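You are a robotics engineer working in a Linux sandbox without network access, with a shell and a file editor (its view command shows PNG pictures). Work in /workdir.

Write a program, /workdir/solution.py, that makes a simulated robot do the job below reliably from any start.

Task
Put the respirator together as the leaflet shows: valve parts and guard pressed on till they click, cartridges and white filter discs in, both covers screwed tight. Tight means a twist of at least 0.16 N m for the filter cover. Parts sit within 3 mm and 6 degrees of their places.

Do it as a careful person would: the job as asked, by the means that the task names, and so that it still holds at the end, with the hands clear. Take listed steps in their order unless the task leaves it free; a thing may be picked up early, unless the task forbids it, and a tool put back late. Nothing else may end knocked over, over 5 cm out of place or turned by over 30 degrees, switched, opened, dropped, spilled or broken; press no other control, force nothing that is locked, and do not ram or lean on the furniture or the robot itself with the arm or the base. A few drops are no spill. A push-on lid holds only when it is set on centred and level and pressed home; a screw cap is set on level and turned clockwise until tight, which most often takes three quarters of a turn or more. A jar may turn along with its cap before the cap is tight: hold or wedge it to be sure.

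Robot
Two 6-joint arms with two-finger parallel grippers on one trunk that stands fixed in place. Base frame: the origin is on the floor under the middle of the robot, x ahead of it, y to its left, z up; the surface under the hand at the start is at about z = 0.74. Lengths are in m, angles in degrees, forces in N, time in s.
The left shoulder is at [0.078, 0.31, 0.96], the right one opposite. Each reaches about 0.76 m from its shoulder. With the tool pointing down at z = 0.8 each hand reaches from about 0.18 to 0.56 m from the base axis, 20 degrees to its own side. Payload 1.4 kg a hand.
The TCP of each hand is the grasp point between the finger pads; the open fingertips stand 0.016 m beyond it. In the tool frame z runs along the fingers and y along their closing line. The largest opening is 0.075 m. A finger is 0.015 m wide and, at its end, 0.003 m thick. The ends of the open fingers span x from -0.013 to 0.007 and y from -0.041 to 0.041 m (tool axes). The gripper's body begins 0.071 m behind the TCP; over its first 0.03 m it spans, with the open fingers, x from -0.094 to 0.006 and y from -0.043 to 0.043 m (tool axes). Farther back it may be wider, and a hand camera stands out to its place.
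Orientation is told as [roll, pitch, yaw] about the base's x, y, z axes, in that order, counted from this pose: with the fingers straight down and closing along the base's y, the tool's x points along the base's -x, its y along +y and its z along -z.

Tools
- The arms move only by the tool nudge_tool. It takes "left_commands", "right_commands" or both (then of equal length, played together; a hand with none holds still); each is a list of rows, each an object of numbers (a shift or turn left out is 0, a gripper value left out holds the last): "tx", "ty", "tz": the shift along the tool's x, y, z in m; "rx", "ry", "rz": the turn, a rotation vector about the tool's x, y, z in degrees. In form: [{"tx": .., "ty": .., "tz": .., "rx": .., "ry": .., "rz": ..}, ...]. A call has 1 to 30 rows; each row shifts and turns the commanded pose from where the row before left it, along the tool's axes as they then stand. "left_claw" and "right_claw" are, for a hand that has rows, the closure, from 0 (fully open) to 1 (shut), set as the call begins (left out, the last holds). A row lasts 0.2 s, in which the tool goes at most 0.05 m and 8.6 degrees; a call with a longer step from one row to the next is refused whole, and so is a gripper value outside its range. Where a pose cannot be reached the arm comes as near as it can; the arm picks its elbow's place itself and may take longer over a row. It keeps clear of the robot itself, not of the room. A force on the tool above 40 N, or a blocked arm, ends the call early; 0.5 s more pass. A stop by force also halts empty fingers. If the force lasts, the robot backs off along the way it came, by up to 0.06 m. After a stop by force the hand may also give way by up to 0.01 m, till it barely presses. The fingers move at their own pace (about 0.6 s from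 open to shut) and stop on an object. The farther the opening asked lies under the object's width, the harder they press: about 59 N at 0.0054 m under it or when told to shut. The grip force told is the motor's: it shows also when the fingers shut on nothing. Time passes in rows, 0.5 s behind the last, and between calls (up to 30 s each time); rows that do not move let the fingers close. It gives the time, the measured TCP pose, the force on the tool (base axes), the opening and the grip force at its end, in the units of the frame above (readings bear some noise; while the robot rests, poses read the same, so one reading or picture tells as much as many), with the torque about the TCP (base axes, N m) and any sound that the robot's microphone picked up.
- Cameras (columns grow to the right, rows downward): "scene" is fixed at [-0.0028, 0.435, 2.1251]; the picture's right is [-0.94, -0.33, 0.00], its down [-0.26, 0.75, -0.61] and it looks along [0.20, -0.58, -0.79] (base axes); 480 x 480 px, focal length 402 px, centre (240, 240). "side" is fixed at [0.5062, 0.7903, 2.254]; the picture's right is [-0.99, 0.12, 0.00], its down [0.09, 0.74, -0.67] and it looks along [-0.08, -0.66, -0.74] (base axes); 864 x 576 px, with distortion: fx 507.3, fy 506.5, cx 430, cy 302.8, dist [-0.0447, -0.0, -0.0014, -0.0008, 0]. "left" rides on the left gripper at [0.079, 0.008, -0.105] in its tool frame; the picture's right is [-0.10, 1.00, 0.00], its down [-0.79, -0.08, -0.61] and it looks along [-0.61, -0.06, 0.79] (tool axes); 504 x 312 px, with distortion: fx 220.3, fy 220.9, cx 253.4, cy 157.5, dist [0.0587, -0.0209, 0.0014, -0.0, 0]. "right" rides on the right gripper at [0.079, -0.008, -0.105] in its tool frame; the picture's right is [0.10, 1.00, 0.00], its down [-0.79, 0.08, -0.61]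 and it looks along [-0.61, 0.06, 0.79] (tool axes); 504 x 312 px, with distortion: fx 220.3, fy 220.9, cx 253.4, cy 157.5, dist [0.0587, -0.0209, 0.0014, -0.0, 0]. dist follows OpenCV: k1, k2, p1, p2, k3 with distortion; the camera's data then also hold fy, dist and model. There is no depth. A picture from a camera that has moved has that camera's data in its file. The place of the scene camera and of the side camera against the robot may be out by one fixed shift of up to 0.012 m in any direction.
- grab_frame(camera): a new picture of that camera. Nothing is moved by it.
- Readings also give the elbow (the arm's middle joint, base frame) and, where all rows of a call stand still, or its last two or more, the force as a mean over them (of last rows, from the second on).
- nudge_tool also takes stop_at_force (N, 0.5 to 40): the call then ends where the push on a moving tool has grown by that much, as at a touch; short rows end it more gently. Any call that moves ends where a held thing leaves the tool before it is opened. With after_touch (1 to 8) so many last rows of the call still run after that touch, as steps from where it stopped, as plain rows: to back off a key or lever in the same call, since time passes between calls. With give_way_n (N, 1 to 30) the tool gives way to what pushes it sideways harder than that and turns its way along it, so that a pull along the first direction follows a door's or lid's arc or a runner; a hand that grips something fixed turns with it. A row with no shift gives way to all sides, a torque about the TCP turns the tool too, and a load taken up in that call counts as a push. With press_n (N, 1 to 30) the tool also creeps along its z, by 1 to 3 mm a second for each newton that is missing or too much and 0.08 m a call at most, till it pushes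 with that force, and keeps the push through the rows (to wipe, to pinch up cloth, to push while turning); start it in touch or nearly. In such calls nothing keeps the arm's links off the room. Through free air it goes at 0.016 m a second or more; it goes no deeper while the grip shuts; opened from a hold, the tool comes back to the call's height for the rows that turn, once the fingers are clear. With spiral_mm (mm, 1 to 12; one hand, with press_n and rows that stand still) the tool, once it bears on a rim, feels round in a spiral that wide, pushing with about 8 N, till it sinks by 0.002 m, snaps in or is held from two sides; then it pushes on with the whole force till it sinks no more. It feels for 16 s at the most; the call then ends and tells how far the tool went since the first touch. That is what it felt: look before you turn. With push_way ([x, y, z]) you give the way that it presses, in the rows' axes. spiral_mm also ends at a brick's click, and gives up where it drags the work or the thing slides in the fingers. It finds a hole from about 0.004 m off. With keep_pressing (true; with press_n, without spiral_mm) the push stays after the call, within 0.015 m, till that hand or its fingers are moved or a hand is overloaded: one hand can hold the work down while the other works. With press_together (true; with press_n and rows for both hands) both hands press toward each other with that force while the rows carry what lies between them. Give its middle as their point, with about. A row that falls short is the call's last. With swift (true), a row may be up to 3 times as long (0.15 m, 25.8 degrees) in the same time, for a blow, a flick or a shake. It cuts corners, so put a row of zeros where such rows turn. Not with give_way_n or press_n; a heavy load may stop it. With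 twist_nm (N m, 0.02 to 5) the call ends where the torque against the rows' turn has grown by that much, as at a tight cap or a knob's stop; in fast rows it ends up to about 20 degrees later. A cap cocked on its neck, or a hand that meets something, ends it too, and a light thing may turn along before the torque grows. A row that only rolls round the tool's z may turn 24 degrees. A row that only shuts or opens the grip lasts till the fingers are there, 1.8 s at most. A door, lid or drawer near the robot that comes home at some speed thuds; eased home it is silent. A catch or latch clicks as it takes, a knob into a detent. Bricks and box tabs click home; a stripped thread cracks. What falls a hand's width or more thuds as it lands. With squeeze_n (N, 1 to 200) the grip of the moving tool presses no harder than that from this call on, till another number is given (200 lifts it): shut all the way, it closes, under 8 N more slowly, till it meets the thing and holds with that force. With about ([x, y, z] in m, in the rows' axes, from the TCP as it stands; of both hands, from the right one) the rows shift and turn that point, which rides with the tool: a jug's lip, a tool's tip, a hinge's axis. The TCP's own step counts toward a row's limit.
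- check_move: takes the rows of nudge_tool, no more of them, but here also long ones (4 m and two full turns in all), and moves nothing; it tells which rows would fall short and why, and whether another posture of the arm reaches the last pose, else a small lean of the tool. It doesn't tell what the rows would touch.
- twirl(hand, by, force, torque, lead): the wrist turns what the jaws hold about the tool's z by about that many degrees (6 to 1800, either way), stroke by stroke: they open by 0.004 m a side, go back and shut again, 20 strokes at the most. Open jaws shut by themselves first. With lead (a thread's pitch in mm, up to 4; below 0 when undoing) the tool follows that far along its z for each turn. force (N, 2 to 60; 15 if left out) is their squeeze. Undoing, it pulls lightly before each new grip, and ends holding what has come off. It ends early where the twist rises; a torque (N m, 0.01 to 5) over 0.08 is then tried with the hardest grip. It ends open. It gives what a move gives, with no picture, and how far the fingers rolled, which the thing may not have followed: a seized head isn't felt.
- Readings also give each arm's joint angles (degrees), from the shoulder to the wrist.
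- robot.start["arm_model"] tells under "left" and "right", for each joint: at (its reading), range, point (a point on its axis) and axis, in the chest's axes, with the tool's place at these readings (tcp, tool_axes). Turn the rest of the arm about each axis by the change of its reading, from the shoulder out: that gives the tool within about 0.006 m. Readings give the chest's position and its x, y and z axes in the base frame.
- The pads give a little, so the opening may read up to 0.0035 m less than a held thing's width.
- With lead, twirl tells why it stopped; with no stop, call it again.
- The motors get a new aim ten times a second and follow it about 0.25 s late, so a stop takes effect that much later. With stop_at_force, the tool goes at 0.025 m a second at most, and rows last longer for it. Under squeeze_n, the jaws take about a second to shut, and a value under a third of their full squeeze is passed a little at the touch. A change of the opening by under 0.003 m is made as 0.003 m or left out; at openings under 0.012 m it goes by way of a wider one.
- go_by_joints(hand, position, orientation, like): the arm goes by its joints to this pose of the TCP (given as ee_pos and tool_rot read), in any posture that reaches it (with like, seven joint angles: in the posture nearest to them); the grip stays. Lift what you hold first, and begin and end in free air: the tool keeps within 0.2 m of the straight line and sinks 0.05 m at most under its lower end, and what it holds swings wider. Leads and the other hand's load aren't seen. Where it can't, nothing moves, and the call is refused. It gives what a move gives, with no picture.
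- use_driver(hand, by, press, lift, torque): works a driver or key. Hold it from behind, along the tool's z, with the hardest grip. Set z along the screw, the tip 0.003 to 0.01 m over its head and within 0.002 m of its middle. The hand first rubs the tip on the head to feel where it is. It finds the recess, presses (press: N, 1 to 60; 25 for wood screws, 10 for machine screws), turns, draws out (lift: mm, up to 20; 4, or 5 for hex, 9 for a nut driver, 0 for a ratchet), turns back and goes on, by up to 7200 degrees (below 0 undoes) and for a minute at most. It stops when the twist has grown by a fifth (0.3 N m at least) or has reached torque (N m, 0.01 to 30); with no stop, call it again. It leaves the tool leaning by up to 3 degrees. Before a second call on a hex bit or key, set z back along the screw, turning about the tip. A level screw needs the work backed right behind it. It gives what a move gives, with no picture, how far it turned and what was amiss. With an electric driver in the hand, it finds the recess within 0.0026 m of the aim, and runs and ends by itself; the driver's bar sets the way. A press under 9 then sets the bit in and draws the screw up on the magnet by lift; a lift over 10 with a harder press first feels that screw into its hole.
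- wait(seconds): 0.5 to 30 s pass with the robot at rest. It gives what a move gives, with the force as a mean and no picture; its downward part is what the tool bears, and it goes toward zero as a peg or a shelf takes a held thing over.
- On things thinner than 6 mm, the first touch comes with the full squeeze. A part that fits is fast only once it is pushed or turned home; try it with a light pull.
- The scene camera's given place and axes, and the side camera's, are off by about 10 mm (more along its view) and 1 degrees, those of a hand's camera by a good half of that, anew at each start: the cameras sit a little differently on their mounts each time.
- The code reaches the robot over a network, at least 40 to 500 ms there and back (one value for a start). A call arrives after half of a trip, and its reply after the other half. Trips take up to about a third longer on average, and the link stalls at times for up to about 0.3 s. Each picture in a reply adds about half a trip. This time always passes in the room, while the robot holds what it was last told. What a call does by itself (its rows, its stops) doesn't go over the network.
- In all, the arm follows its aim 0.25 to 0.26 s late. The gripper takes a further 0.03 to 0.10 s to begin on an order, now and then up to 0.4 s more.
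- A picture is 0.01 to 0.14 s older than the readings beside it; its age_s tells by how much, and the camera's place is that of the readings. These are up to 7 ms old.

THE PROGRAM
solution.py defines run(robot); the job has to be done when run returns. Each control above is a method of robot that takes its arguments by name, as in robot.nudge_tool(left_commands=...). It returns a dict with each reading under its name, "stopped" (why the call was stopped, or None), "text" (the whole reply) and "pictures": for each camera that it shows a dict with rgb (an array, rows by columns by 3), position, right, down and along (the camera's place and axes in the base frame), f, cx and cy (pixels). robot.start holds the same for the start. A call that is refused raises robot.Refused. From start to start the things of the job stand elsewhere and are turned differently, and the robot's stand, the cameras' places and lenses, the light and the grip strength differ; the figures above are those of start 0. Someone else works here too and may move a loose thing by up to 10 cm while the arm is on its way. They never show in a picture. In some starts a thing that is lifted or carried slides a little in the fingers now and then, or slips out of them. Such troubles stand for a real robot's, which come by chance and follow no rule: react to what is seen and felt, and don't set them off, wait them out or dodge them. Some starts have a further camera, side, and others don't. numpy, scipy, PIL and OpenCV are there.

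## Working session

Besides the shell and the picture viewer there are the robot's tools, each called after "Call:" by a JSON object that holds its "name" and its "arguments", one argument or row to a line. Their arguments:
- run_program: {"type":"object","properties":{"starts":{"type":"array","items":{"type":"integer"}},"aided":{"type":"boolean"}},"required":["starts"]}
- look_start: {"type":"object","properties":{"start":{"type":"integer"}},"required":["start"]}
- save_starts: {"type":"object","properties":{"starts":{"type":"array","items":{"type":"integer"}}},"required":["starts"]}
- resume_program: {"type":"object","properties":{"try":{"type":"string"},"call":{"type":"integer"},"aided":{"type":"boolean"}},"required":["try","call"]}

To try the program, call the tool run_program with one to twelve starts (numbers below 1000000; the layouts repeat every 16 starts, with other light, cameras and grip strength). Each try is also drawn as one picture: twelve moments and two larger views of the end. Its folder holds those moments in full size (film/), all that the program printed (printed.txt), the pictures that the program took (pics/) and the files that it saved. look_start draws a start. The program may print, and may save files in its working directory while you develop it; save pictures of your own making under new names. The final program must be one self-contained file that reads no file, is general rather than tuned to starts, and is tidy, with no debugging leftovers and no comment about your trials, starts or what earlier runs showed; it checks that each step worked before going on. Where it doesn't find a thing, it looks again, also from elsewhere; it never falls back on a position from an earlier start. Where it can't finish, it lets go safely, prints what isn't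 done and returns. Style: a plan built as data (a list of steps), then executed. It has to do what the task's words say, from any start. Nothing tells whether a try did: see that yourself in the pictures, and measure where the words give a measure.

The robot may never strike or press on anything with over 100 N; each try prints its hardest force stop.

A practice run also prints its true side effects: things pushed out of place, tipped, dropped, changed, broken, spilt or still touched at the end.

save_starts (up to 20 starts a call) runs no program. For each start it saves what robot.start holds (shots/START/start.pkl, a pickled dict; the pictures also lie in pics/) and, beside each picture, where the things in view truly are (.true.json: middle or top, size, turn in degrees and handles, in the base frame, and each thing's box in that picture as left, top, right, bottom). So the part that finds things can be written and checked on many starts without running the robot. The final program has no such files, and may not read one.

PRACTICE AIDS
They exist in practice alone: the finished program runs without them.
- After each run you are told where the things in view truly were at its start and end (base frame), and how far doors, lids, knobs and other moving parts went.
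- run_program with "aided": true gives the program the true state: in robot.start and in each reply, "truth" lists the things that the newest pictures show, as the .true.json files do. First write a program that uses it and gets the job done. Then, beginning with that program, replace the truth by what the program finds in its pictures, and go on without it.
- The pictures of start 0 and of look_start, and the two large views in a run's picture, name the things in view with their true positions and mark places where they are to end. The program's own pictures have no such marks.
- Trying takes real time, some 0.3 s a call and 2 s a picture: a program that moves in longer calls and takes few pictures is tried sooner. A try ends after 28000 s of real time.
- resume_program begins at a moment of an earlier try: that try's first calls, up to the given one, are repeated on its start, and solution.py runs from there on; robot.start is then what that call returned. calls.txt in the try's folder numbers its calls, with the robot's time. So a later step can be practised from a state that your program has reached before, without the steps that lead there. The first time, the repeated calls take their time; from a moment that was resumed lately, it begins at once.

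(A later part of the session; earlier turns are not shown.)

```bash
cd /workdir; cat src/e_find.py src/f_move.py
```

```text
# ---------------------------------------------------------------- finding things in pictures

CELL = 2 * MM
GRID_X, GRID_Y = 0.1 + np.arange(350) * CELL, -0.6 + np.arange(600) * CELL
GRID = np.dstack(np.meshgrid(GRID_X, GRID_Y, indexing="ij"))
COMPASS = np.c_[np.cos(np.arange(16) * np.pi / 8), np.sin(np.arange(16) * np.pi / 8)]
# How a round thing stands out: the mix of log red, green and blue that is higher on it and by how much,
# the radii that show this colour, a radius just outside, and the heights of its top and its foot (mm).
LOOKS = {"blue": ((-0.3, -0.7, 1), 0.4, (0, 10), 20, 3, 0),
         "orange": ((1, -1, 0), 0.25, (0, 8), 18, 3, 0),
         "cover": ((-1, 1, 0), 0.5, (29,), 40, 32, 0),
         "white": ((0, 0, 1), 0.3, (0, 12, 23), 34, 3, -3),
         "seat": ((0, 0, 1), 0.2, (3, 13), 20, 14, 0),
         "guard": ((-0.3, -0.4, -0.3), 0.4, (0, 16), 25, 33, 0),
         "cup": ((-1, 0, 0), 0.5, (14, 26), 37, 0, -34),
         "port": ((-1, 0, 0), 0.4, (6, 13), 24, 0, -20)}


def moved(image, offset):
    """A map whose cells hold what lies at this offset from them."""
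    shift = np.float32([[1, 0, -offset[1] / CELL], [0, 1, -offset[0] / CELL]])
    return cv2.warpAffine(image, shift, image.shape[::-1], flags=cv2.INTER_NEAREST, borderValue=np.nan)


class Overhead:
    """A view laid flat, to search it for things that stand upright."""

    def __init__(self, view):
        self.view, self.eye = view, view.eye
        self.logs = np.log(view.rgb + 10)

    def flat(self, image, z, zoom=1):
        """The image on the plane at height z; not a number where it does not show that."""
        points = self.eye.inv()(np.insert(GRID[2::5, 2::5], 2, z, axis=2))
        pixels = cv2.resize(self.view.project(points).astype(np.float32), None, fx=5 * zoom, fy=5 * zoom)
        depth = cv2.resize(points[..., 2].astype(np.float32), None, fx=5 * zoom, fy=5 * zoom)
        hidden = (sample(self.view.blind, pixels, cv2.INTER_NEAREST) > 0) | (depth < 0.05) | (depth > 0.5)
        return np.where(hidden, np.float32("nan"), sample(image, pixels))

    def rings(self, z):
        """How much the picture looks like circles within circles round each cell."""
        grey = self.flat(self.logs.mean(2), z, 2)
        slope = cv2.Sobel(grey, -1, 0, 1) + 1j * cv2.Sobel(grey, -1, 1, 0)
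        with np.errstate(invalid="ignore"):
            grain = np.nan_to_num(slope ** 2 / (np.abs(slope) ** 2 + 0.15 ** 2))
        offsets = np.arange(-13, 14)[:, None] + 1j * np.arange(-13, 14)
        kernel = (np.abs(np.abs(offsets) - 7.5) < 5) * np.exp(2j * np.angle(offsets))
        return sum(cv2.filter2D(cv2.resize(part(grain), None, fx=0.5, fy=0.5, interpolation=cv2.INTER_AREA), -1, part(kernel))
                   for part in (np.real, np.imag)) / np.abs(kernel).sum()

    def likeness(self, kind, z):
        """For each cell, from 0 to about 1: how much it looks as if such a thing stood there with its foot at z."""
        if kind == "cartridge":
            return self.rings(z + HEIGHT[kind]) / 0.6
        mix, step, inner, outer, top, foot = LOOKS[kind]
        colour = self.logs @ np.float32(mix)
        upper, lower = self.flat(colour, z + top * MM), self.flat(colour, z + foot * MM)
        total, count = 0, 0
        for way in COMPASS * MM:
            inside = np.min([moved(upper, way * radius) for radius in inner], 0)
            facing = (self.eye.t[0] - GRID_X[:, None]) * way[0] + (self.eye.t[1] - GRID_Y) * way[1] > 0
            rise = inside - np.where(facing, moved(lower, way * outer), moved(upper, way * outer))
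            total, count = total + np.nan_to_num(np.clip(rise / step, 0, 1)), count + np.isfinite(rise)
        return cv2.GaussianBlur(total / np.maximum(count, 14), (0, 0), 1)

    def places(self, kind):
        """The likeliest poses of a loose part."""
        z = BOARD_Z + (0.005 if kind == "white" else -0.001)
        score = self.likeness(kind, z)
        peaks = (score >= 0.72) & (score == cv2.dilate(score, np.ones((21, 21))))
        return [Pose([*place, z]) for place in GRID[peaks][np.argsort(-score[peaks])[:4]]]

    def facepiece_places(self, tops):
        """The likeliest pose of the facepiece, given for each site what shows there and at what height."""
        maps = {top: self.likeness(top[0], BOARD_Z + top[1]) for top in set(tops.values())}
        best, places = 0.6, []
        for yaw in np.arange(0, 360, 5) * DEG:
            turn = rot(UP * yaw)
            scores = np.nan_to_num([moved(maps[top], turn @ SITES[site]) for site, top in tops.items()])
            score = (scores.sum(0) + scores.min(0)) / 4
            if score.max() > best:
                best, places = score.max(), [Pose([*GRID.reshape(-1, 2)[score.argmax()], BOARD_Z], turn)]
        return places


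def find_furniture(views):
    """From the survey's views: the board's pose, and a height map of all that stays in its place."""
    stack = np.array([[each.flat(each.logs[..., colour].copy(), BOARD_Z) for colour in range(3)]
                      for each in map(Overhead, views)])
    red, green, blue = np.ma.median(np.ma.masked_invalid(stack), axis=0).filled(0)
    wood, best = np.clip(red - blue, 0.1, 0.4), -np.inf
    offsets = np.dstack(np.meshgrid(np.arange(-110, 111), np.arange(-180, 181), indexing="ij")) * CELL
    for yaw in np.arange(-12, 12.1, 0.5) * DEG:
        turn = rot(UP * yaw)
        kernel = np.float32((np.abs(offsets @ turn[:2, :2]) < BOARD_HALF).all(2))
        score = cv2.filter2D(wood, -1, kernel / kernel.sum(), borderType=cv2.BORDER_CONSTANT)
        if score.max() > best:
            best, board = score.max(), Pose([*GRID.reshape(-1, 2)[score.argmax()], BOARD_Z], turn)

    local = (GRID - board.t[:2]) @ board.R[:2, :2]
    on_board = (np.abs(local) < BOARD_HALF).all(2)
    heights = np.where(on_board, BOARD_Z, TABLE_Z)
    for place, radius in BOARD_STANDS:
        heights[np.linalg.norm(local - place, axis=2) < radius] = STAND_Z
    heights[GRID_X < BODY_FRONT] = BODY_TOP

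    behind = (local[..., 0] > BOARD_HALF[0] + 0.004) & (np.abs(local[..., 1]) < 0.35)
    paper = cv2.morphologyEx(np.uint8(behind & (blue > np.median(green[on_board]) - 0.08)), cv2.MORPH_OPEN, np.ones((5, 25)))
    x, y = local[(paper > 0) if paper.sum() > 1500 else behind].T
    foot = np.percentile(x, 0.5)
    ends = np.percentile(y[x < foot + 0.03], [0, 100]) + [-0.01, 0.01]
    slope = np.clip((local[..., 0] - foot) / np.tan(LEAFLET_LEAN), 0, 0.27)
    leaflet = TABLE_Z + slope * (local[..., 1] > ends[0]) * (local[..., 1] < ends[1])
    return board, np.float32(np.maximum(heights, leaflet))

# ---------------------------------------------------------------- moving

ROW_KEYS = ("tx", "ty", "tz", "rx", "ry", "rz")
JOINT_LAG = np.array([0.22, 0.7, 0.2, 0.38, 0.35, 0.28]) * DEG   # how far a joint trails its command
IDLE_LAG = np.array([1.5, 0.6, 5, 0.6, 0.6, 1.5])                # how much of that a resting joint may keep
JOINT_SAG = np.array([0, 0.1, 0, 0.15, 0, 0]) * DEG
JOINT_STIFFNESS = np.array([80, 80, 80, 10, 10, 10.0])   # N m a radian
FULL_OPENING = 0.075
HOVER_Z = 0.91


class Trouble(Exception):
    """A step did not work out."""


def row(start, move):
    return dict(zip(ROW_KEYS, np.r_[move[:3] @ start.R, move[3:] @ start.R / DEG].tolist()))


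class Arm:
    """Drives one arm. Poses given to it are true ones; 'command' is in terms of the readings."""

    def __init__(self, scene, hand):
        self.scene, self.hand = scene, hand
        self.command, self.command_known = read_pose(scene.reply, hand), False
        self.tool = Tool(scene.belief, hand, inverse(hand, self.command)[0])
        self.pivot = (arm_base(hand) + JOINT_POINTS[0])[:2]
        self.held = None
        self.release = FULL_OPENING     # the opening that frees what it works on

    def reading(self, name):
        return self.scene.reply[f"{self.hand}_{name}"]

    def bearing(self, point):
        x, y = point[:2] - self.pivot
        return np.arctan2(y, x)

    def distance(self, points):
        return np.linalg.norm(points[..., :2] - self.pivot, axis=-1)

    def slack(self, pose):
        """By how many degrees a pose is within reach."""
        q, stretch = self.tool.joints_for(pose)
        return min((q - JOINT_LOW).min() / DEG, (JOINT_HIGH - q).min() / DEG, stretch / MM - 3)

    def raised(self, pose, z=HOVER_Z):
        """A pose at no less than this height, leaning outward as much as it must to be in reach."""
        tries = [Pose([*pose.t[:2], max(pose.t[2], z)], rot(rot(UP * self.bearing(pose.t)) @ [0, -lean, 0]) @ pose.R)
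                 for lean in np.arange(0, 25, 2) * DEG]
        return next((each for each in tries if self.slack(each) > 1.5), max(tries, key=self.slack))

    def clears_body(self, pose):
        """Whether the robot's own check lets the hand go down to this pose, with the other arm out of the way."""
        self.scene.park(self.scene.arms[OTHER[self.hand]])
        above, goal = (forward(self.hand, self.tool.joints_for(each)[0])[0] for each in (self.raised(pose), pose))
        rows = [row(self.command, self.command.step_to(above)), row(above, above.step_to(goal))]
        return "no clear posture" not in self.scene.robot.check_move(**{self.hand + "_commands": rows})["text"]

    def send(self, commands=(), still=1, opening=None, pace=1.0, may_stop=False, **options):
        """Runs the command through these poses; returns why the robot stopped, if it did and may."""
        rows = []
        for goal in commands:
            move = self.command.step_to(goal)
            count = int(np.ceil(max(norm(move[:3]) / 0.04 / pace, norm(move[3:]) / (7.5 * DEG) / pace, 1)))
            for _ in range(count):
                rows.append(row(self.command, move / count))
                self.command = self.command.nudged(move / count)
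        rows += [{}] * still
        if opening is not None:
            options[self.hand + "_claw"] = float(np.clip(1 - opening / FULL_OPENING, 0, 1))
        for first in range(0, len(rows), 30):
            reply = self.scene.call("nudge_tool", **{self.hand + "_commands": rows[first:first + 30]}, **options)
            why = reply["stopped"] or next((key for key in reply if "out of reach" in key), None)
            if why:
                self.command, self.command_known = read_pose(reply, self.hand), "now the measured one" in why
                if not may_stop:
                    raise Trouble(f"the {self.hand} arm stopped: {why}")
                return why
        return None

    def aim(self, q, before):
        """The command under which the joints, coming from 'before', come to rest at q."""
        q = q - JOINT_SAG + JOINT_LAG * np.clip((q - before) / (0.4 * DEG), -1, 1)
        return forward(self.hand, np.clip(q, JOINT_LOW, JOINT_HIGH))[0]

    def line(self, pose, **options):
        """Straight to a pose."""
        if self.slack(pose) < -1:
            raise Trouble(f"the {self.hand} arm does not reach")
        return self.send([self.aim(self.tool.joints_for(pose)[0], self.tool.q)], **options)

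    def rise(self, z=HOVER_Z, pace=0.6):
        """Straight up; in free air the robot's command is then set anew if a stop has left it in doubt."""
        now = self.tool.pose
        if now.t[2] < z - 0.012:
            steps = [self.raised(now, height) for height in (min(now.t[2] + 0.03, z), z)]
            self.send([self.aim(self.tool.joints_for(pose)[0], self.tool.q) for pose in steps], pace=pace)
        if not self.command_known:
            command = read_pose(self.scene.reply, self.hand)
            self.scene.call("go_by_joints", hand=self.hand, position=self.reading("ee_pos"),
                            orientation=self.reading("tool_rot"), like=self.reading("joint angles"))
            self.command, self.command_known = command, True

    def travel(self, pose, z=HOVER_Z, **options):
        """Up to a safe height and over to above a pose, with all joints turning evenly."""
        self.rise(z)
        start, goal = self.tool.q, self.tool.joints_for(self.raised(pose, z))[0]
        if np.abs(goal - start).max() > 2 * DEG or options:
            count = int(np.abs(goal - start).max() / (6 * DEG)) + 1
            path = [forward(self.hand, start + (goal - start) * i / count)[0] for i in range(1, count)]
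            self.send(path + [self.aim(goal, start)], **options)

    def miss(self, pose, point):
        """By how much a point of the hand is off the place that it has at the given pose."""
        return pose(point) - self.tool.pose(point)

    def trim(self, pose, point, within=0.5 * MM, over=1.2 * MM, tries=8):
        """Brings a point of the hand to its place at the pose, over a short way and with little force; it may
        stay 'over' too high and 2 mm too low. Only the shoulder and two wrist joints move, as they stick the least."""
        for _ in range(tries):
            miss = self.miss(pose, point)
            joints = [3, 4] if -over < miss[2] < 2 * MM else [1, 3, 4]
            if len(joints) == 2 and norm(miss[:2]) < within:
                break
            now, jacobian, _ = forward(self.hand, self.tool.q)
            turns = np.zeros(6)
            turns[joints] = np.linalg.solve(carried(jacobian, now.R @ point)[:len(joints), joints], miss[:len(joints)])
            way = np.sign(turns) * (np.abs(turns) > 0.06 * DEG)
            rest = self.tool.q - JOINT_SAG
            lag = (inverse(self.hand, self.command)[0] - rest) / JOINT_LAG
            idle = np.clip(lag, -IDLE_LAG, IDLE_LAG)
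            poised = rest + JOINT_LAG * np.where(way, way * np.clip(way * lag, 0.85, 2), idle)
            path = np.linspace(poised, poised + turns * np.abs(way), int(norm(miss) / (2.5 * MM)) + 2)[1:]
            self.send([forward(self.hand, q)[0] for q in np.clip(path, JOINT_LOW, JOINT_HIGH)])
        return self.miss(pose, point)

    def pushing(self, q, point, force):
        """The command under which the arm, held up at q, pushes with this force at a point of the hand."""
        now, jacobian, _ = forward(self.hand, q + self.tool.error[:6])
        torques = force @ carried(jacobian, now.R @ point)[:3]
        return forward(self.hand, np.clip(q - JOINT_SAG + torques / JOINT_STIFFNESS, JOINT_LOW, JOINT_HIGH))[0]

    def relax(self):
        """Stops pushing."""
        self.send([forward(self.hand, self.tool.q - JOINT_SAG)[0]], still=2, pace=0.4, may_stop=True)
```

```bash
cd /workdir; cat src/g_scene.py src/h_plan.py; cat dev/hooks.py; cat dev/build.py
```

```text
# ---------------------------------------------------------------- keeping track of the scene

INVENTORY = ("facepiece", "cover", "cover", "cartridge", "cartridge", "white", "white",
             "blue", "blue", "orange", "guard", "seat")
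# Places to look from: x, y toward the hand's own side, z, heading toward that side and lean in degrees.
LOOKOUTS = ((0.24, 0.30, 0.94, 0, 0), (0.24, 0.10, 0.95, 0, 0), (0.36, 0.05, 0.95, -15, 6),
            (0.46, 0.10, 0.94, -10, 20), (0.50, 0.32, 0.93, 0, 20), (0.37, 0.31, 0.94, 12, 8))
PARK = (0.24, 0.42, 0.98, 0, 0)


def lookout(hand, x, y, z, heading, lean):
    return Pose([x, y * SIDE[hand], z], tool_axes(heading * DEG * SIDE[hand], lean * DEG))


def cells(points):
    """The map cells under these points."""
    i, j = np.rint((points[..., :2] - GRID[0, 0]) / CELL).astype(int).T
    return np.clip(i, 0, len(GRID_X) - 1), np.clip(j, 0, len(GRID_Y) - 1)


class Scene:
    """The robot with its two arms, and what it knows of the things before it."""

    def __init__(self, robot):
        self.robot, self.reply = robot, robot.start
        self.clicks = 0
        self.belief = Belief()
        self.arms = {hand: Arm(self, hand) for hand in HANDS}
        self.parts = [Part(self.belief, kind) for kind in INVENTORY]
        self.face = self.parts[0]
        self.board = self.ground = None

    def call(self, name, **arguments):
        self.reply = getattr(self.robot, name)(**arguments)
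        self.clicks += any(sound in str(self.reply.get("heard")) for sound in ("snap", "click"))
        for hand, arm in self.arms.items():
            arm.tool.moved_to(inverse(hand, read_pose(self.reply, hand))[0])
            arm.tool.opening = arm.reading("gripper_width")
        return self.reply

    def fitted(self, site):
        """The parts at a site, from the lowest up."""
        return sorted((part for part in self.parts if part.site == site), key=lambda part: part.middle[2])

    def look(self, arm, search=False):
        """Takes a picture and measures the parts in it; with search, it also seeks those that are missing.
        Tells for each part whether it showed, or None if it was out of sight."""
        picture = self.robot.grab_frame(camera=arm.hand)["pictures"][arm.hand]
        view = self.view = View(arm.tool, picture, [each.tool for each in self.arms.values()])
        view.mask_hands()
        if search and not arm.held and arm.tool.opening > 0.025:
            view.measure_fingers()
        shown = dict.fromkeys(self.parts)
        for _ in range(2):
            for part in self.belief.parts:
                if not part.firm and not shown[part]:
                    shown[part] = view.measure(part)
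        for part in self.belief.parts:
            if shown[part]:
                part.seen, part.missed = part.seen + 1, 0
            elif shown[part] is False:
                part.missed += 1
        if search:
            self.search(view, shown)
        return shown

    def search(self, view, shown):
        overhead = Overhead(view)
        for kind in dict.fromkeys(INVENTORY):
            wanted = [part for part in self.parts if part.kind == kind and part.parent is None
                      and not shown[part] and (part.missed or part.seen < 2)]
            if not wanted:
                continue
            places = overhead.facepiece_places(self.tops()) if kind == "facepiece" else overhead.places(kind)
            for pose in places:
                part = min(wanted, key=lambda part: norm(part.pose.t - pose.t) if part.seen else 0.15, default=None)
                if part and self.try_at(view, part, pose, shown):
                    shown[part] = True
                    wanted.remove(part)
            for part in wanted:
                if part.missed > min(part.seen, 2):
                    part.seen = 0

    def tops(self):
        """What shows at each site of the facepiece, and at what height."""
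        tops = {"port": ("port", PORT_AT[2] * MM)} | dict.fromkeys(CUPS, ("cup", CUP_AT[0][2] * MM))
        for site in SITES:
            for part in self.fitted(site):
                if part.kind != "blue":
                    tops[site] = (part.kind, part.local.t[2])
        return tops

    def crowded(self, part, shown):
        """Whether another part stands where this one is thought to be."""
        for other in self.belief.parts:
            if other is not part and other.parent is None and not other.missed:
                room = 0.75 * (RADIUS[part.kind] + RADIUS[other.kind])
                if other.kind == part.kind and not shown[other]:
                    room += 0.04
                if norm((other.pose.t - part.pose.t)[:2]) < room:
                    return True
        return False

    def try_at(self, view, part, pose, shown):
        """Takes it that the part stands about at this pose if the picture bears that out."""
        before = self.belief.snapshot()
        part.seen, part.missed = 1, 0
        if part is self.face:
            part.restart(pose, doubt((40, 40, 0.4), (0.3, 0.3, 15)))
            found = view.measure(part, doubt(4, (2, 2, 4)), 0.7)
        else:
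            part.restart(pose, doubt((40, 40, 5), (9, 9, 20)))
            found = (not self.crowded(part, shown) and view.measure(part, doubt(4, (8, 8, 20)), 0.84)
                     and not self.crowded(part, shown))
        if not found:
            self.belief.restore(before)
        return found

    def level(self, part, z, surely=True):
        """Takes in that a part stands upright at this height; unless surely, only if the pictures agree."""
        upright = Pose([*part.pose.t[:2], z], turn_onto(part.pose.R[:, 2], UP) @ part.pose.R)
        rows = np.diag(1 / doubt(0.6, 0.4))[2:5]
        miss, spread = rows @ upright.step_to(part.pose), rows @ part.spread() @ rows.T
        if surely or (np.trace(spread) > 3 and miss @ np.linalg.solve(spread + 25 * np.eye(3), miss) < 12):
            self.belief.observe(part, None, upright, rows)

    def settle(self):
        """Parts that lie wholly on the board or the table are level with it."""
        for part in self.belief.parts:
            under = self.ground[np.linalg.norm(GRID - part.pose.t[:2], axis=2) < RADIUS[part.kind] + 0.006]
            if part.parent is None and len(under) and np.ptp(under) < MM:
                self.level(part, under[0], surely=False)

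    def park(self, arm):
        arm.travel(lookout(arm.hand, *PARK))

    def survey(self, parts, least=0):
        """Looks from one place after another, at least so many times, until these parts are well known."""
        views = []
        for x_off, y_off, z_off in ((0, 0, 0), (0.03, 0.07, -0.02), (-0.02, -0.05, -0.02)):
            spots = [(arm, lookout(hand, *spot).shifted([x_off, y_off * SIDE[hand], z_off]))
                     for hand, arm in self.arms.items() for spot in LOOKOUTS]
            if self.board:
                spots.sort(key=lambda spot: min(norm(spot[1].t + [0.08, 0, 0] - part.pose.t) for part in parts))
            for arm, pose in spots:
                if len(views) >= least and all(part.seen > 1 and not part.missed for part in parts):
                    return views
                self.park(self.arms[OTHER[arm.hand]])
                arm.travel(pose, opening=None if arm.held else FULL_OPENING * (pose.t[0] < 0.3))
                self.look(arm, search=True)
                views.append(self.view)
        lost = [NAMES[part.kind] for part in parts if not part.seen]
        if lost:
            raise Trouble("cannot find the " + " or the ".join(lost))
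        return views

    def terrain(self, without=()):
        """A height map of all that lies about."""
        heights = self.ground.copy()
        for part in self.belief.parts:
            if part not in without and part.parent not in without:
                near = np.linalg.norm(GRID - part.middle[:2], axis=2) < RADIUS[part.kind] + 0.01
                eye = part.pose.t + 20 * UP
                rays = np.insert(GRID[near] - eye[:2], 2, -20, axis=1)
                for lathe in SHAPES[part.kind]:
                    far = lathe.hit(part.pose.inv()(eye), rays @ part.pose.R)[0]
                    heights[near] = np.maximum(heights[near], eye[2] - 20 * far)
        return heights

# ---------------------------------------------------------------- choosing grips and places

TIP = np.array([-1, 0, 10]) * MM    # the point between the pads that takes hold
FINGERTIPS = np.array([[5, 0, 15], [-7.5, 0, 14]]) * MM
# In mm: the width gripped, the gap beside each open finger, the heights of the fingertips and of the
# top over the foot. In degrees: the hand's lean, best and steepest for fitting. The squeeze in N.
# In mm over the board: the height of the foot just clear of its site, and when it sits there;
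# and how much higher it may seem to rest.
Handling = namedtuple("Handling", "width gap low top lean steepest squeeze above seated leeway")
HANDLING = {"facepiece": Handling(62, 6.5, 59, 97, 10, 45, 60, 0, 0, 0),
            "seat": Handling(30, 8, 7, 22, 12, 22, 45, 60, 52, 2.8),
            "orange": Handling(13, 7, 3, 12, 12, 25, 4, 77, 67, 3),
            "guard": Handling(39, 8, 18, 33, 12, 22, 45, 74, 50, 3.2),
            "blue": Handling(13, 7, 3, 12, 18, 28, 4, 70, 54, 3.5),
            "cartridge": Handling(57, 7, 17, 26, 8, 20, 30, 82, 66, 3),
            "white": Handling(56, 7, -1.5, 3, 10, 20, 6, 97, 93.5, 0),
            "cover": Handling(69, 3, 12, 33, 8, 20, 30, 102, 75.5, 1.2)}
Grip = namedtuple("Grip", "cost arm part site how heading lean")
Strokes = namedtuple("Strokes", "score arm lean first last holder fork")
TURNING_Z, FORK_Z = 95 * MM, 64 * MM    # heights of the TIP over the board


def hand_cloud(hand, opening):
    """Points all over a hand, with some air round its body."""
    lumps = hand_hulls(hand, opening)
    padded = [lump + 6 * MM * np.sign(lump - lump.mean(0)) for lump in lumps[4:]]
    return np.vstack([filled(lump, 4) for lump in lumps[:4] + padded])


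class Room:
    """Tells how near a hand comes to what lies about."""

    def __init__(self, heights):
        self.layers = np.array([cv2.dilate(heights, cv2.getStructuringElement(cv2.MORPH_ELLIPSE, (size, size)))
                                for size in (3, 5, 7, 11)])

    def cost(self, points):
        i, j = cells(points)
        return (np.inf, 4, 1.5, 0.5, 0)[(self.layers[:, i, j] < points[:, 2]).all(1).sum()]


def grip_pose(grip, up=0.0):
    """The hand's pose for a grip, or so many mm short of it."""
    axes, pose = tool_axes(grip.heading, grip.lean * DEG), grip.part.pose
    dip = -((FINGERTIPS - TIP) @ axes.T)[:, 2].min()
    foot = Pose(pose(SITES.get(grip.site, 0 * UP)), turn_onto(UP, pose.R[:, 2]))
    along = min(up, grip.how.top - grip.how.low + 6)
    return (foot @ Pose(UP * ((grip.how.low + along) * MM + dip) - axes @ TIP, axes)).shifted(UP * (up - along) * MM)


def holding(arm, in_hand, point, turn=0.0, tilt=0.0):
    """The hand's pose that has a held part upright with its foot at a point; the hand heads straight out
    from its arm but for 'turn'. With tilt, hand and part lean so much less."""
    axis = in_hand.R[:, 2]
    axes = tool_axes(arm.bearing(point) + turn, np.arctan2(-axis[0], -axis[2]))
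    axes = turn_onto(axes @ axis, UP) @ axes
    axes = rot(axes[:, 1] * tilt) @ axes
    return Pose(point - axes @ in_hand.t, axes)


def grips(scene, part, site=None, how=None):
    """All ways to take a part, or the facepiece by one of its sites."""
    how = how or HANDLING[part.kind]
    room = Room(scene.terrain(without=() if site else (part,)))
    found = []
    for arm in scene.arms.values():
        cloud = hand_cloud(arm.hand, (how.width + 2 * how.gap) * MM)
        centre = part.pose(SITES.get(site, 0 * UP))
        for turn, more in product(range(-100, 101, 10), range(-30, 51, 4)) if arm.distance(centre) < 0.72 else ():
            grip = Grip(0, arm, part, site, how, arm.bearing(centre) + turn * DEG, how.lean + more + 2)
            if not -18 < grip.lean < 62:
                continue
            poses = grip_pose(grip), grip_pose(grip, how.top - how.low + 6)
            slack = min(map(arm.slack, poses))
            if slack > 2:
                near = max(room.cost(pose(cloud) + UP * max(1.5 - how.low, 0) * MM) for pose in poses)
                cost = abs(grip.lean - how.lean) / 8 + abs(turn) / 60 + near + max(5 - slack, 0) / 3
                found += [grip._replace(cost=cost)] * bool(np.isfinite(near))
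    return sorted(found, key=lambda grip: grip.cost)


def first_clear(options, what):
    """The first of these (grip, ...) that the robot's own body is not in the way of."""
    for option in options[:40]:
        if option[0].arm.clears_body(grip_pose(option[0])):
            return option
    raise Trouble("no way to take the " + what)


def serves(scene, arm, in_hand, how, site):
    """By how many degrees an arm reaches a site with a part held so."""
    return min(arm.slack(holding(arm, in_hand, scene.face.pose(SITES[site] + UP * z * MM)))
               for z in (how.seated, how.above + 8))


def choose_grip(scene, parts, sites):
    """The best grip on one of these parts and the site for it; no site if it has to be taken anew on the way."""
    options = []
    for part in parts:
        slacks = {}
        for grip in grips(scene, part):
            options.append((grip._replace(cost=grip.cost + 20), None))
            for site in sites if 0 <= grip.lean <= grip.how.steepest else ():
                key = grip.arm, grip.lean, site
                if key not in slacks:
                    slacks[key] = serves(scene, grip.arm, grip_pose(grip).inv() @ part.pose, grip.how, site)
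                if slacks[key] > 2:
                    stretch = grip.arm.distance(scene.face.pose(SITES[site]))
                    options.append((grip._replace(cost=grip.cost + 15 * stretch + max(5 - slacks[key], 0) / 2), site))
    return first_clear(sorted(options, key=lambda option: option[0].cost), NAMES[parts[0].kind])


def distance_map(blocked):
    return cv2.distanceTransform(np.uint8(~blocked), cv2.DIST_L2, 5) * CELL


def choose_rest(scene, arm, taker):
    """Where on the board a hand can put its part down for 'taker' to have it within easy reach: the arguments
    of holding()."""
    part, heights = arm.held, scene.terrain(without=(arm.held,))
    places = GRID[::5, ::5].reshape(-1, 2)
    flat = distance_map(np.abs(scene.ground - BOARD_Z) > MM)[cells(places)] - RADIUS[part.kind]
    free = distance_map(heights > STAND_Z + MM)[cells(places)] - RADIUS[part.kind]
    costs = (np.abs(taker.distance(places) - 0.36) + 0.1 * np.linalg.norm(places - part.pose.t[:2], axis=1)
             + 2 * np.maximum(0.05 - free, 0) + np.maximum(0.33 - places[:, 0], 0))
    good = (flat > 0.008) & (free > 0.015)
    room, cloud = Room(heights), hand_cloud(arm.hand, arm.release)
    for tilt in np.array([0, 10, 20, 30]) * DEG:
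        for place, turn in product(places[good][np.argsort(costs[good])[:150]], np.array([0, 35, -35]) * DEG):
            point = np.r_[place, BOARD_Z + RADIUS[part.kind] * np.sin(tilt)]
            pose = holding(arm, part.local, point, turn, tilt)
            if arm.slack(pose) > 3 and room.cost(pose(cloud) + 4 * MM * UP) == 0 and arm.clears_body(pose):
                return point, turn, tilt
    raise Trouble("no place to put the " + NAMES[part.kind])


def strain(scene, places, turn, sites):
    """How far the arms have to stretch for these sites with the facepiece at each of these places."""
    left, right = ([arm.distance(places + (turn @ SITES[site])[:2]) for site in sites] for arm in scene.arms.values())
    if sites == PORT:
        return np.minimum(left[0], right[0]) - 0.035
    return np.minimum(np.maximum(left[0], right[1]), np.maximum(left[1], right[0])) + 0.12 * turn[0, 0] ** 2


def choose_shift(scene, sites):
    """A grip on the facepiece and a better pose for it, unless these sites are handy as it stands."""
    face = scene.face
    now = strain(scene, face.pose.t[:2], face.pose.R, sites)
    if now < 0.468:
        return None
    heights = scene.terrain(without=(face,))
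    places = GRID[::3, ::3][scene.ground[::3, ::3] == np.float32(BOARD_Z)]
    edge = distance_map(scene.ground < BOARD_Z - MM)
    fixed, loose = distance_map(scene.ground > BOARD_Z + MM), distance_map(heights > scene.ground + MM)
    goals = []
    for angle in np.arange(-170, 181, 10) * DEG:
        turn, free = turn_onto(face.pose.R[:, 2], UP) @ face.pose.R @ rot(UP * angle), np.inf
        for centre, radius, foot in FOOTPRINT:
            under = cells(places + (turn @ centre)[:2] * MM)
            free = np.minimum(free, loose[under] - radius * MM - 0.018)
            if foot:
                free = np.minimum(free, np.minimum(fixed[under] - 0.008, edge[under] + 0.004) - radius * MM)
        stretch = strain(scene, places, turn, sites)
        costs = (np.maximum(stretch, 0.435) + 0.5 * np.maximum(0.015 - free, 0) + 0.008 * abs(angle)
                 + 0.02 * np.linalg.norm(places - face.pose.t[:2], axis=1) + np.maximum(0.37 - places[:, 0], 0))
        costs[(free < 0) | (stretch > now - 0.012)] = np.inf
        goals += [(costs[i], Pose([*places[i], BOARD_Z], turn)) for i in np.argsort(costs)[:1] if np.isfinite(costs[i])]
    ways = []
    for site in CUPS if goals else ():
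        covers = [part for part in scene.fitted(site) if part.kind == "cover"]
        if not covers or covers[0].firm:
            how = HANDLING["facepiece"]
            ways += grips(scene, face, site, how._replace(width=69, gap=3, low=82, top=103) if covers else how)
    room, options = Room(heights), []
    for (cost, goal), grip in product(sorted(goals, key=lambda goal: goal[0])[:14], sorted(ways, key=lambda way: way.cost)[:150]):
        pose = goal @ face.pose.inv() @ grip_pose(grip)
        if grip.arm.slack(pose) > 4 and room.cost(pose(hand_cloud(grip.arm.hand, FULL_OPENING))) == 0:
            options.append((grip._replace(cost=cost + 0.002 * grip.cost), goal, pose))
    for grip, goal, pose in sorted(options, key=lambda option: option[0].cost)[:40]:
        if grip.arm.clears_body(grip_pose(grip)) and grip.arm.clears_body(pose):
            return grip, goal
    return None


def at_site(scene, site, z, heading, lean):
    """The hand's pose with its TIP on the axis of a site."""
    axes = tool_axes(heading, lean * DEG)
    return Pose(scene.face.pose(SITES[site] + UP * z) - axes @ TIP, axes)


def fork_pose(scene, site, heading, lean, back=0.0):
    """The pose of a hand whose open fingers fork round the cup at a site, or so many mm short of it."""
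    way = rot(UP * heading) @ [-1, 0, 0.3]
    return at_site(scene, site, FORK_Z, heading, lean).shifted(way * back * MM)


def choose_strokes(scene, site):
    """How one hand turns the cover at a site while the other's open fingers fork round the other cup."""
    far = CUPS[1 - CUPS.index(site)]
    centre = scene.face.pose(SITES[site])
    along = centre - scene.face.pose(SITES[far])
    hand = "left" if along[1] > 0 else "right"
    arm, holder = scene.arms[hand], scene.arms[OTHER[hand]]
    cloud, fork_cloud = (hand_cloud(each.hand, FULL_OPENING) for each in (arm, holder))
    room, options = Room(scene.terrain(without=(scene.face,))), []
    headings = arm.bearing(centre) + np.arange(110, -111, -5) * DEG
    turning = {lean: [at_site(scene, site, TURNING_Z, heading, lean) for heading in headings] for lean in (5, 10, 15, 20)}
    reached = {lean: [arm.slack(pose) > 2 and arm.slack(pose.shifted(0.022 * UP)) > 0 for pose in poses]
               for lean, poses in turning.items()}
    for fork_lean, aside in product((62, 55, 48), (0, 15, -15, 30, -30)):
        fork_heading = np.arctan2(along[1], along[0]) + aside * DEG
        path = [fork_pose(scene, far, fork_heading, fork_lean, back) for back in (0, 30, 60)]
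        if min(map(holder.slack, path)) < 3 or max(room.cost(pose(fork_cloud)) for pose in path) > 0:
            continue
        tree = cKDTree(path[0](fork_cloud))
        for lean, poses in turning.items():
            free = [ok and tree.query(pose(cloud), distance_upper_bound=0.012)[0].min() > 0.012
                    for ok, pose in zip(reached[lean], poses)]
            for first, count in product(range(len(free)), range(5, 20)):
                if sum(free[first:first + count]) == count:
                    ends = headings[first], headings[first + count - 1]
                    score = 5 * count - 1.5 * lean - 0.5 * abs(aside) - 0.1 * abs(np.mean(ends) - headings.mean()) / DEG
                    options.append(Strokes(score, arm, lean, *ends, holder, (far, fork_heading, fork_lean)))
    if not options:
        raise Trouble("no way to hold the facepiece and turn the cover")
    return max(options, key=lambda strokes: strokes.score)
import pickle,os,time,traceback,sys
np.set_printoptions(precision=1,suppress=True,linewidth=220)
KIND={'respirator facepiece':'facepiece','valve seat':'seat','orange valve disc':'orange','valve guard':'guard','blue valve disc':'blue','filter cartridge':'cartridge','white filter disc':'white','filter cover':'cover'}
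LOG=open('log.txt','w')
def note(*a): print(*a,file=LOG,flush=True)
class Spy:
    def __init__(s,robot): s.robot=robot; s.start=robot.start; s.Refused=robot.Refused; s.n=0; s.seen=[]; s.log=[('start',{},s.slim(robot.start))]; s.eat(robot.start)
    def slim(s,r):
        r=dict(r)
        if r.get('pictures'): r['pictures']={c:{**p,'rgb':cv2.imencode('.png',p['rgb'][...,::-1])[1].tobytes()} for c,p in r['pictures'].items()}
        return r
    def eat(s,r):
        if r.get('truth'): s.seen=r['truth']
    def __getattr__(s,name):
        f=getattr(s.robot,name)
        def g(**kw):
            try: r=f(**kw)
            except s.Refused as e: s.log.append((name,kw,{'refused':str(e)})); note('   REFUSED',name,e); raise
            s.n+=1; s.eat(r); s.log.append((name,kw,s.slim(r)))
            extra={k:v for k,v in r.items() if k not in('pictures','truth','text','taken','stops so far','time','chest position','chest axes') and not k.startswith(('left_','right_')) and 'joints allow' not in k and v is not None}
            if extra and name!='check_move': note('   #%d'%s.n,name,extra)
            return r
        return g
    def save(s): pickle.dump(s.log,open('log.pkl','wb'))
def overlay(v,name,sc=2):
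    im=cv2.resize(np.clip(255*(v.rgb/255)**0.75*(1-0.15*v.blind[...,None]),0,255).astype(np.uint8),None,fx=sc,fy=sc,interpolation=cv2.INTER_CUBIC)
    for p in v.belief.parts:
        pose=p.against(v.camera)[0]; X,n,s=v.outline(p,pose)
        if len(X):
            for u in v.project(pose(X)): cv2.circle(im,tuple(np.round((u+.5)*sc-.5).astype(int)),0,(255,0,0),-1)
    cv2.imwrite(name+'.jpg',im[::-1,::-1,::-1])
def truth_of(sc,part):
    c=[t for t in sc.robot.seen if KIND.get(t['name'])==part.kind]
    return min(c,key=lambda t:norm(t['centre']-part.middle)) if c else None
def f1(v): return '('+' '.join('%.1f'%x for x in v)+')'
def f0(v): return '('+' '.join('%.0f'%x for x in v)+')'
def yaw(R): return np.degrees(np.arctan2(R[1,0],R[0,0]))
def tilt(R): return np.degrees(np.arccos(min(1,R[2,2])))
def describe(sc,part):
    f=sc.face; t=truth_of(sc,part); tf=truth_of(sc,f); s=part.kind[:4]; rel=part.against(f)[0]
    site=min(SITES.values(),key=lambda x:norm(x[:2]-rel.t[:2]))
    if part is not f and norm(site[:2]-rel.t[:2])<0.015:
        s+=' on'+f1((rel.t-site)*1000)+' t%.1f'%tilt(rel.R)
        if t and tf: s+=' true'+f1((rot(-UP*tf['yaw']*DEG)@(np.array(t['centre'])-tf['centre'])+[0,0,0.039-HEIGHT[part.kind]/2]-site)*1000)+' t%d'%t['tilt']+(' y%d'%((t['yaw']-tf['yaw'])%360) if part.kind=='cover' else '')
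    else:
        s+=f0(part.middle*1000)+' t%.0f'%tilt(part.pose.R)+(' y%.0f'%yaw(part.pose.R) if part is f else '')
        if t: s+=' err'+f0((part.middle-t['centre'])*1000)+' t%d'%t['tilt']+(' y%d'%t['yaw'] if part is f else '')
    return s
SHARES={}
_measure=View.measure
def measure_(v,part,*a,**k):
    r=_measure(v,part,*a,**k)
    if not a: SHARES.setdefault(part,[]).append('-' if r is None else '%d%s'%(100*v.shares[part],'' if r else '!'))
    return r
View.measure=measure_
_watch=watch
def watch(sc,arm,*parts,**k):
    SHARES.clear(); fr=sys._getframe(2); bad=True
    try: r=_watch(sc,arm,*parts,**k); bad=False; return r
    finally:
        note('#%d %s:%d %s'%(sc.robot.n,fr.f_code.co_name,fr.f_lineno,arm.hand[0]),' | '.join(describe(sc,p)+' s'+','.join(SHARES.get(p,[])) for p in parts),'F'+f0(sc.reply.get(arm.hand+'_mean force',arm.reading('ft_force'))),'w%.1f'%(1000*arm.tool.opening))
        if bad: overlay(sc.view,'v%04d'%sc.robot.n)
_look=Scene.look
def look_(sc,arm,search=False):
    r=_look(sc,arm,search)
    if search: note('#%d search %s'%(sc.robot.n,arm.hand[0]),' '.join('%s%d/%d'%(p.kind[:2],p.seen,p.missed) for p in sc.parts if not p.site))
    return r
Scene.look=look_
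def traced(name,say=lambda *a,**k:''):
    f=globals()[name]
    def g(*a,**k):
        sc=next((x for x in a if isinstance(x,Scene)),None) or a[0].scene
        note('>> #%d %s'%(sc.robot.n,name),say(*a,**k),'t=%.0f real=%.0f'%(sc.reply['time'],time.time()-T0))
        try: return f(*a,**k)
        except Trouble as e: note('!! #%d %s: %s'%(sc.robot.n,name,e)); raise
    globals()[name]=g; return f,g
T0=time.time()
swap=dict([traced('take',lambda sc,g:'%s %s lean %d turn %d cost %.1f'%(g.arm.hand,g.part.kind,g.lean,(g.heading-g.arm.bearing(g.part.pose.t))/DEG,g.cost)),
  traced('put_down',lambda sc,a,p,*z:f0(p.t*1000)),traced('lower_in',lambda sc,a,s:s+' in hand'+f1(a.held.local.t*1000)+f0(a.held.local.R[:,2]*57.3)),traced('press_home'),traced('catch_thread'),traced('recover'),traced('find'),
  traced('fit',lambda sc,s:s.text),traced('tighten')])
PLAN=[s._replace(skill=swap.get(s.skill,s.skill),finish=swap.get(s.finish,s.finish)) for s in PLAN]
_trim=Arm.trim
def trim_(arm,pose,point,*a,**k):
    n=arm.scene.robot.n; m0=arm.miss(pose,point); m=_trim(arm,pose,point,*a,**k); note('     trim',f1(m0*1000),'->',f1(m*1000),arm.scene.robot.n-n); return m
Arm.trim=trim_
_send=Arm.send
def send_(arm,*a,**k):
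    p=arm.tool.pose
    try: return _send(arm,*a,**k)
    finally:
        who=sys._getframe(1).f_code.co_name; sc=arm.scene
        if who in('press_home','sweep','relax','close_on'):
            t=truth_of(sc,sc.face); note('     #%d %s'%(sc.robot.n,who),'F'+f1(sc.reply.get(arm.hand+'_mean force',arm.reading('ft_force'))),'Tz %.2f'%arm.reading('torque')[2],'moved'+f1((arm.tool.pose.t-p.t)*1000),'yaw %.0f'%yaw(arm.tool.pose.R@p.R.T),'w%.1f'%(1000*arm.tool.opening),'g%.0f'%arm.reading('grip_force'))
Arm.send=send_
OPS=[]; DEPTH=[0]; SC=[]
def ident(x):
    sc=SC[0]
    if isinstance(x,Part): return ('@part',sc.parts.index(x))
    if isinstance(x,Tool): return ('@tool',x.hand)
    if isinstance(x,Arm): return ('@arm',x.hand)
    if isinstance(x,Scene): return ('@scene',0)
    if isinstance(x,Pose): return ('@pose',x.t.copy(),x.R.copy())
    return x
def recorded(owner,name):
    f=getattr(owner,name) if owner else globals()[name]
    def g(*a,**k):
        if SC and not DEPTH[0]:
            sc=SC[0]; fr=sys._getframe(1)
            OPS.append((name,len(sc.robot.log),[ident(x) for x in a],k,[(p.site,p.seen,p.firm) for p in sc.parts],{h:ident(x.held) for h,x in sc.arms.items()},fr.f_code.co_name,fr.f_lineno))
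        DEPTH[0]+=1
        try: return f(*a,**k)
        finally: DEPTH[0]-=1
    if owner: setattr(owner,name,g)
    else: globals()[name]=g
for o,n in ((Frame,'loosen'),(Frame,'hand_to'),(Frame,'restart'),(Scene,'look'),(Scene,'level'),(Scene,'settle'),(None,'watch')): recorded(o,n)
_tloosen=Tool.loosen
_init=Scene.__init__
def init_(sc,robot): _init(sc,robot); SC.append(sc)
Scene.__init__=init_
_run=run
def run(robot):
    spy=Spy(robot)
    try: _run(spy)
    except Exception: note(traceback.format_exc()); raise
    finally: note('END real=%.0f calls=%d'%(time.time()-T0,spy.n)); spy.save(); pickle.dump((OPS,SC[0].ground),open('ops.pkl','wb'))
import glob,sys
def source(upto='z',extra=()):
    return '\n'.join(open(f).read() for f in sorted(glob.glob('/workdir/src/?_*.py')) if f.split('/')[-1][0]<=upto)+''.join('\n'+open(f).read() for f in extra)
def load(upto='z'):
    import types; m=types.ModuleType('S'); sys.modules['S']=m; open('/tmp/S.py','w').write(source(upto)); exec(compile(source(upto),'/tmp/S.py','exec'),m.__dict__); return m
if __name__=='__main__':
    open('/workdir/solution.py','w').write(source(sys.argv[1] if len(sys.argv)>1 else 'z',sys.argv[2:]))
```

```bash
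cd /workdir; ls /tmp/rp_* ; grep -n '!!' /tmp/rp_029_start4.txt | cut -c1-200 | head -20; cat dev/replay.py; cat dev/lg.sh
```

```text
/tmp/rp_029_start1.pkl
/tmp/rp_029_start1.txt
/tmp/rp_029_start4.pkl
/tmp/rp_029_start4.txt
252:#873 tighten r face(391 -19 790) t2 y-99 err(-15 -4 3) t0 y-100 s41!,36!,37! | cove on(0.0 -0.0 73.8) t1.1 true(0.1 -0.6 74.5) t0 y54 s89 !!
254:#882 tighten r face(393 -19 790) t2 y-101 err(-13 -4 3) t0 y-101 s43!,35!,38! | cove on(0.0 0.0 73.5) t1.1 true(-0.1 0.2 73.5) t0 y2 s88 !!
264:#925 tighten r face(391 -20 790) t2 y-100 err(-15 -4 3) t0 y-102 s39!,36!,41! | cove on(0.0 0.0 71.6) t1.1 true(-0.1 0.1 71.5) t0 y96 s86 !!
268:#944 tighten r face(393 -21 790) t1 y-102 err(-13 -5 3) t0 y-102 s36!,36!,39! | cove on(0.0 0.0 70.7) t1.1 true(-0.1 0.1 70.5) t0 y348 s92 !!
270:#952 tighten r face(392 -22 790) t1 y-101 err(-14 -6 3) t0 y-102 s36!,36!,35! | cove on(0.0 0.0 70.4) t1.1 true(0.9 0.3 70.5) t0 y295 s90 !!
272:#960 tighten r face(395 -22 789) t1 y-105 err(-11 -5 2) t0 y-102 s43!,34!,35! | cove on(0.0 0.0 69.9) t1.1 true(0.1 -0.9 69.5) t0 y242 s94 !!
274:#971 tighten r face(395 -22 789) t1 y-106 err(-11 -5 2) t0 y-103 s38!,37!,44! | cove on(0.0 0.0 69.6) t1.1 true(-0.0 -0.1 69.5) t0 y191 s93 !!
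279:#993 tighten l face(389 -21 789) t1 y-106 err(-15 -5 2) t0 y-108 s26!,26!,33! !!
"""replay.py run [upto] : re-runs the estimator on a logged try with the present sources; writes /tmp/rp_<run>.txt and .pkl"""
import sys,os,pickle,io; sys.path.insert(0,'/workdir/dev')
import build; S=build.load('z')
src=open('/workdir/dev/hooks.py').read(); src=src[:src.index('_watch=watch')].replace("LOG=open('log.txt','w')","")
exec(src,S.__dict__); from S import *
def replay(run,upto=10**9,each=None,out=None):
    L=pickle.load(open(f'/workdir/runs/{run}/log.pkl','rb')); OPS,ground=pickle.load(open(f'/workdir/runs/{run}/ops.pkl','rb'))
    class R:
        start=L[0][2]; i=1; seen=[]; n=0
        def next(s):
            name,kw,r=L[s.i]; s.i+=1; s.n+='refused' not in r
            if r.get('truth'): s.seen=r['truth']
            return name,r
        def grab_frame(s,camera):
            name,r=s.next(); assert name=='grab_frame'; p=r['pictures'][camera]
            return {'pictures':{camera:{**p,'rgb':cv2.imdecode(np.frombuffer(p['rgb'],np.uint8),1)[...,::-1]}}}
        def any(s): return s.cur
    rb=R(); sc=Scene(rb); sc.ground=ground; rec=[]; fresh={}
    def obj(x):
        if isinstance(x,tuple) and x and isinstance(x[0],str) and x[0][0]=='@':
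            return {'@part':lambda:sc.parts[x[1]],'@tool':lambda:sc.arms[x[1]].tool,'@arm':lambda:sc.arms[x[1]],'@scene':lambda:sc,'@pose':lambda:Pose(x[1],x[2])}[x[0]]()
        return x
    for name,at,a,k,state,held,who,line in OPS:
        while rb.i<at:
            nm,r=rb.next()
            if 'time' in r: rb.cur=r; sc.call('any')
        if rb.n>upto: break
        a=[obj(x) for x in a]
        for p,st in zip(sc.parts,state):
            p.site=st[0]; p.firm=st[2] if len(st)>2 else bool(p.site and p.kind!='cover' and fresh.get(p,0)<=0)
        for h,x in held.items(): sc.arms[h].held=obj(x)
        if name=='restart': fresh[a[0]]=2
        if name=='watch':
            SHARES.clear(); bad=''
            try: S.watch(*a,**k)
            except Trouble as e: bad=' !!'
            for p in fresh: fresh[p]-=1
            txt='#%d %s %s '%(rb.n,who,a[1].hand[0])+' | '.join(describe(sc,p)+' s'+','.join(SHARES.get(p,[])) for p in a[2:])+bad
            if out: print(txt,file=out,flush=True)
            if each: each(sc,who,a[1],a[2:],bad)
        else:
            getattr(a[0],name)(*a[1:],**k)
            if name=='look' and out: print('#%d search'%rb.n,' '.join('%s%d/%d'%(p.kind[:2],p.seen,p.missed) for p in sc.parts if not p.site),file=out,flush=True)
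    return sc
def true_rel(sc,part):
    t=truth_of(sc,part); tf=truth_of(sc,sc.face)
    if t and tf: return rot(-UP*tf['yaw']*DEG)@(np.array(t['centre'])-tf['centre'])+[0,0,0.039-HEIGHT[part.kind]/2]
def biases(run,upto=10**9):
    rows=[]
    def each(sc,who,arm,parts,bad):
        for p in parts:
            if p is not sc.face and p.parent is not None and (tr:=true_rel(sc,p)) is not None and tr[2]<0.105 and tr[2]>0.045:
                rel=p.against(sc.face)[0]; d=sc.face.pose.R@(rel(UP*HEIGHT[p.kind]/2)-UP*HEIGHT[p.kind]/2-tr); b=arm.bearing(p.pose.t)
                if truth_of(sc,sc.face)['tilt']==0: rows.append((p.kind,'held' if p is arm.held else 'on',arm.hand,rot(-UP*b)@d*1000,sc.view.shares.get(p,np.nan),sc.view.shares.get(sc.face,np.nan)))
    replay(run,upto,each,open('/tmp/rp_%s.txt'%run,'w')); pickle.dump(rows,open('/tmp/rp_%s.pkl'%run,'wb')); return rows
def table(rows):
    for key in dict.fromkeys(r[:3] for r in rows):
        x=[r for r in rows if r[:3]==key]; d=np.array([r[3] for r in x]); print('%-9s %-4s %-5s n%3d  out/side/z'%(*key,len(x)),f1(d.mean(0)),'sd',f1(d.std(0)),'share min %.2f face %.2f'%(np.nanmin([r[4] for r in x]+[1]),np.nanmin([r[5] for r in x]+[1])))
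if __name__=='__main__':
    table(biases(sys.argv[1],int(sys.argv[2]) if len(sys.argv)>2 else 10**9))
#!/bin/bash
# lg.sh run from to : log lines between call numbers
awk -v a=$2 -v b=$3 '{ if (match($0,/#[0-9]+/)) n=substr($0,RSTART+1,RLENGTH-1)+0; if (n>=a && n<=b) print }' /workdir/runs/$1/log.txt | sed -E 's/face\([^|]*err\([^)]*\) (t[0-9]+ y-?[0-9]+)/f \1/; s/lower_in/li/; s/^ +/ /' | cut -c1-${4:-170}
```

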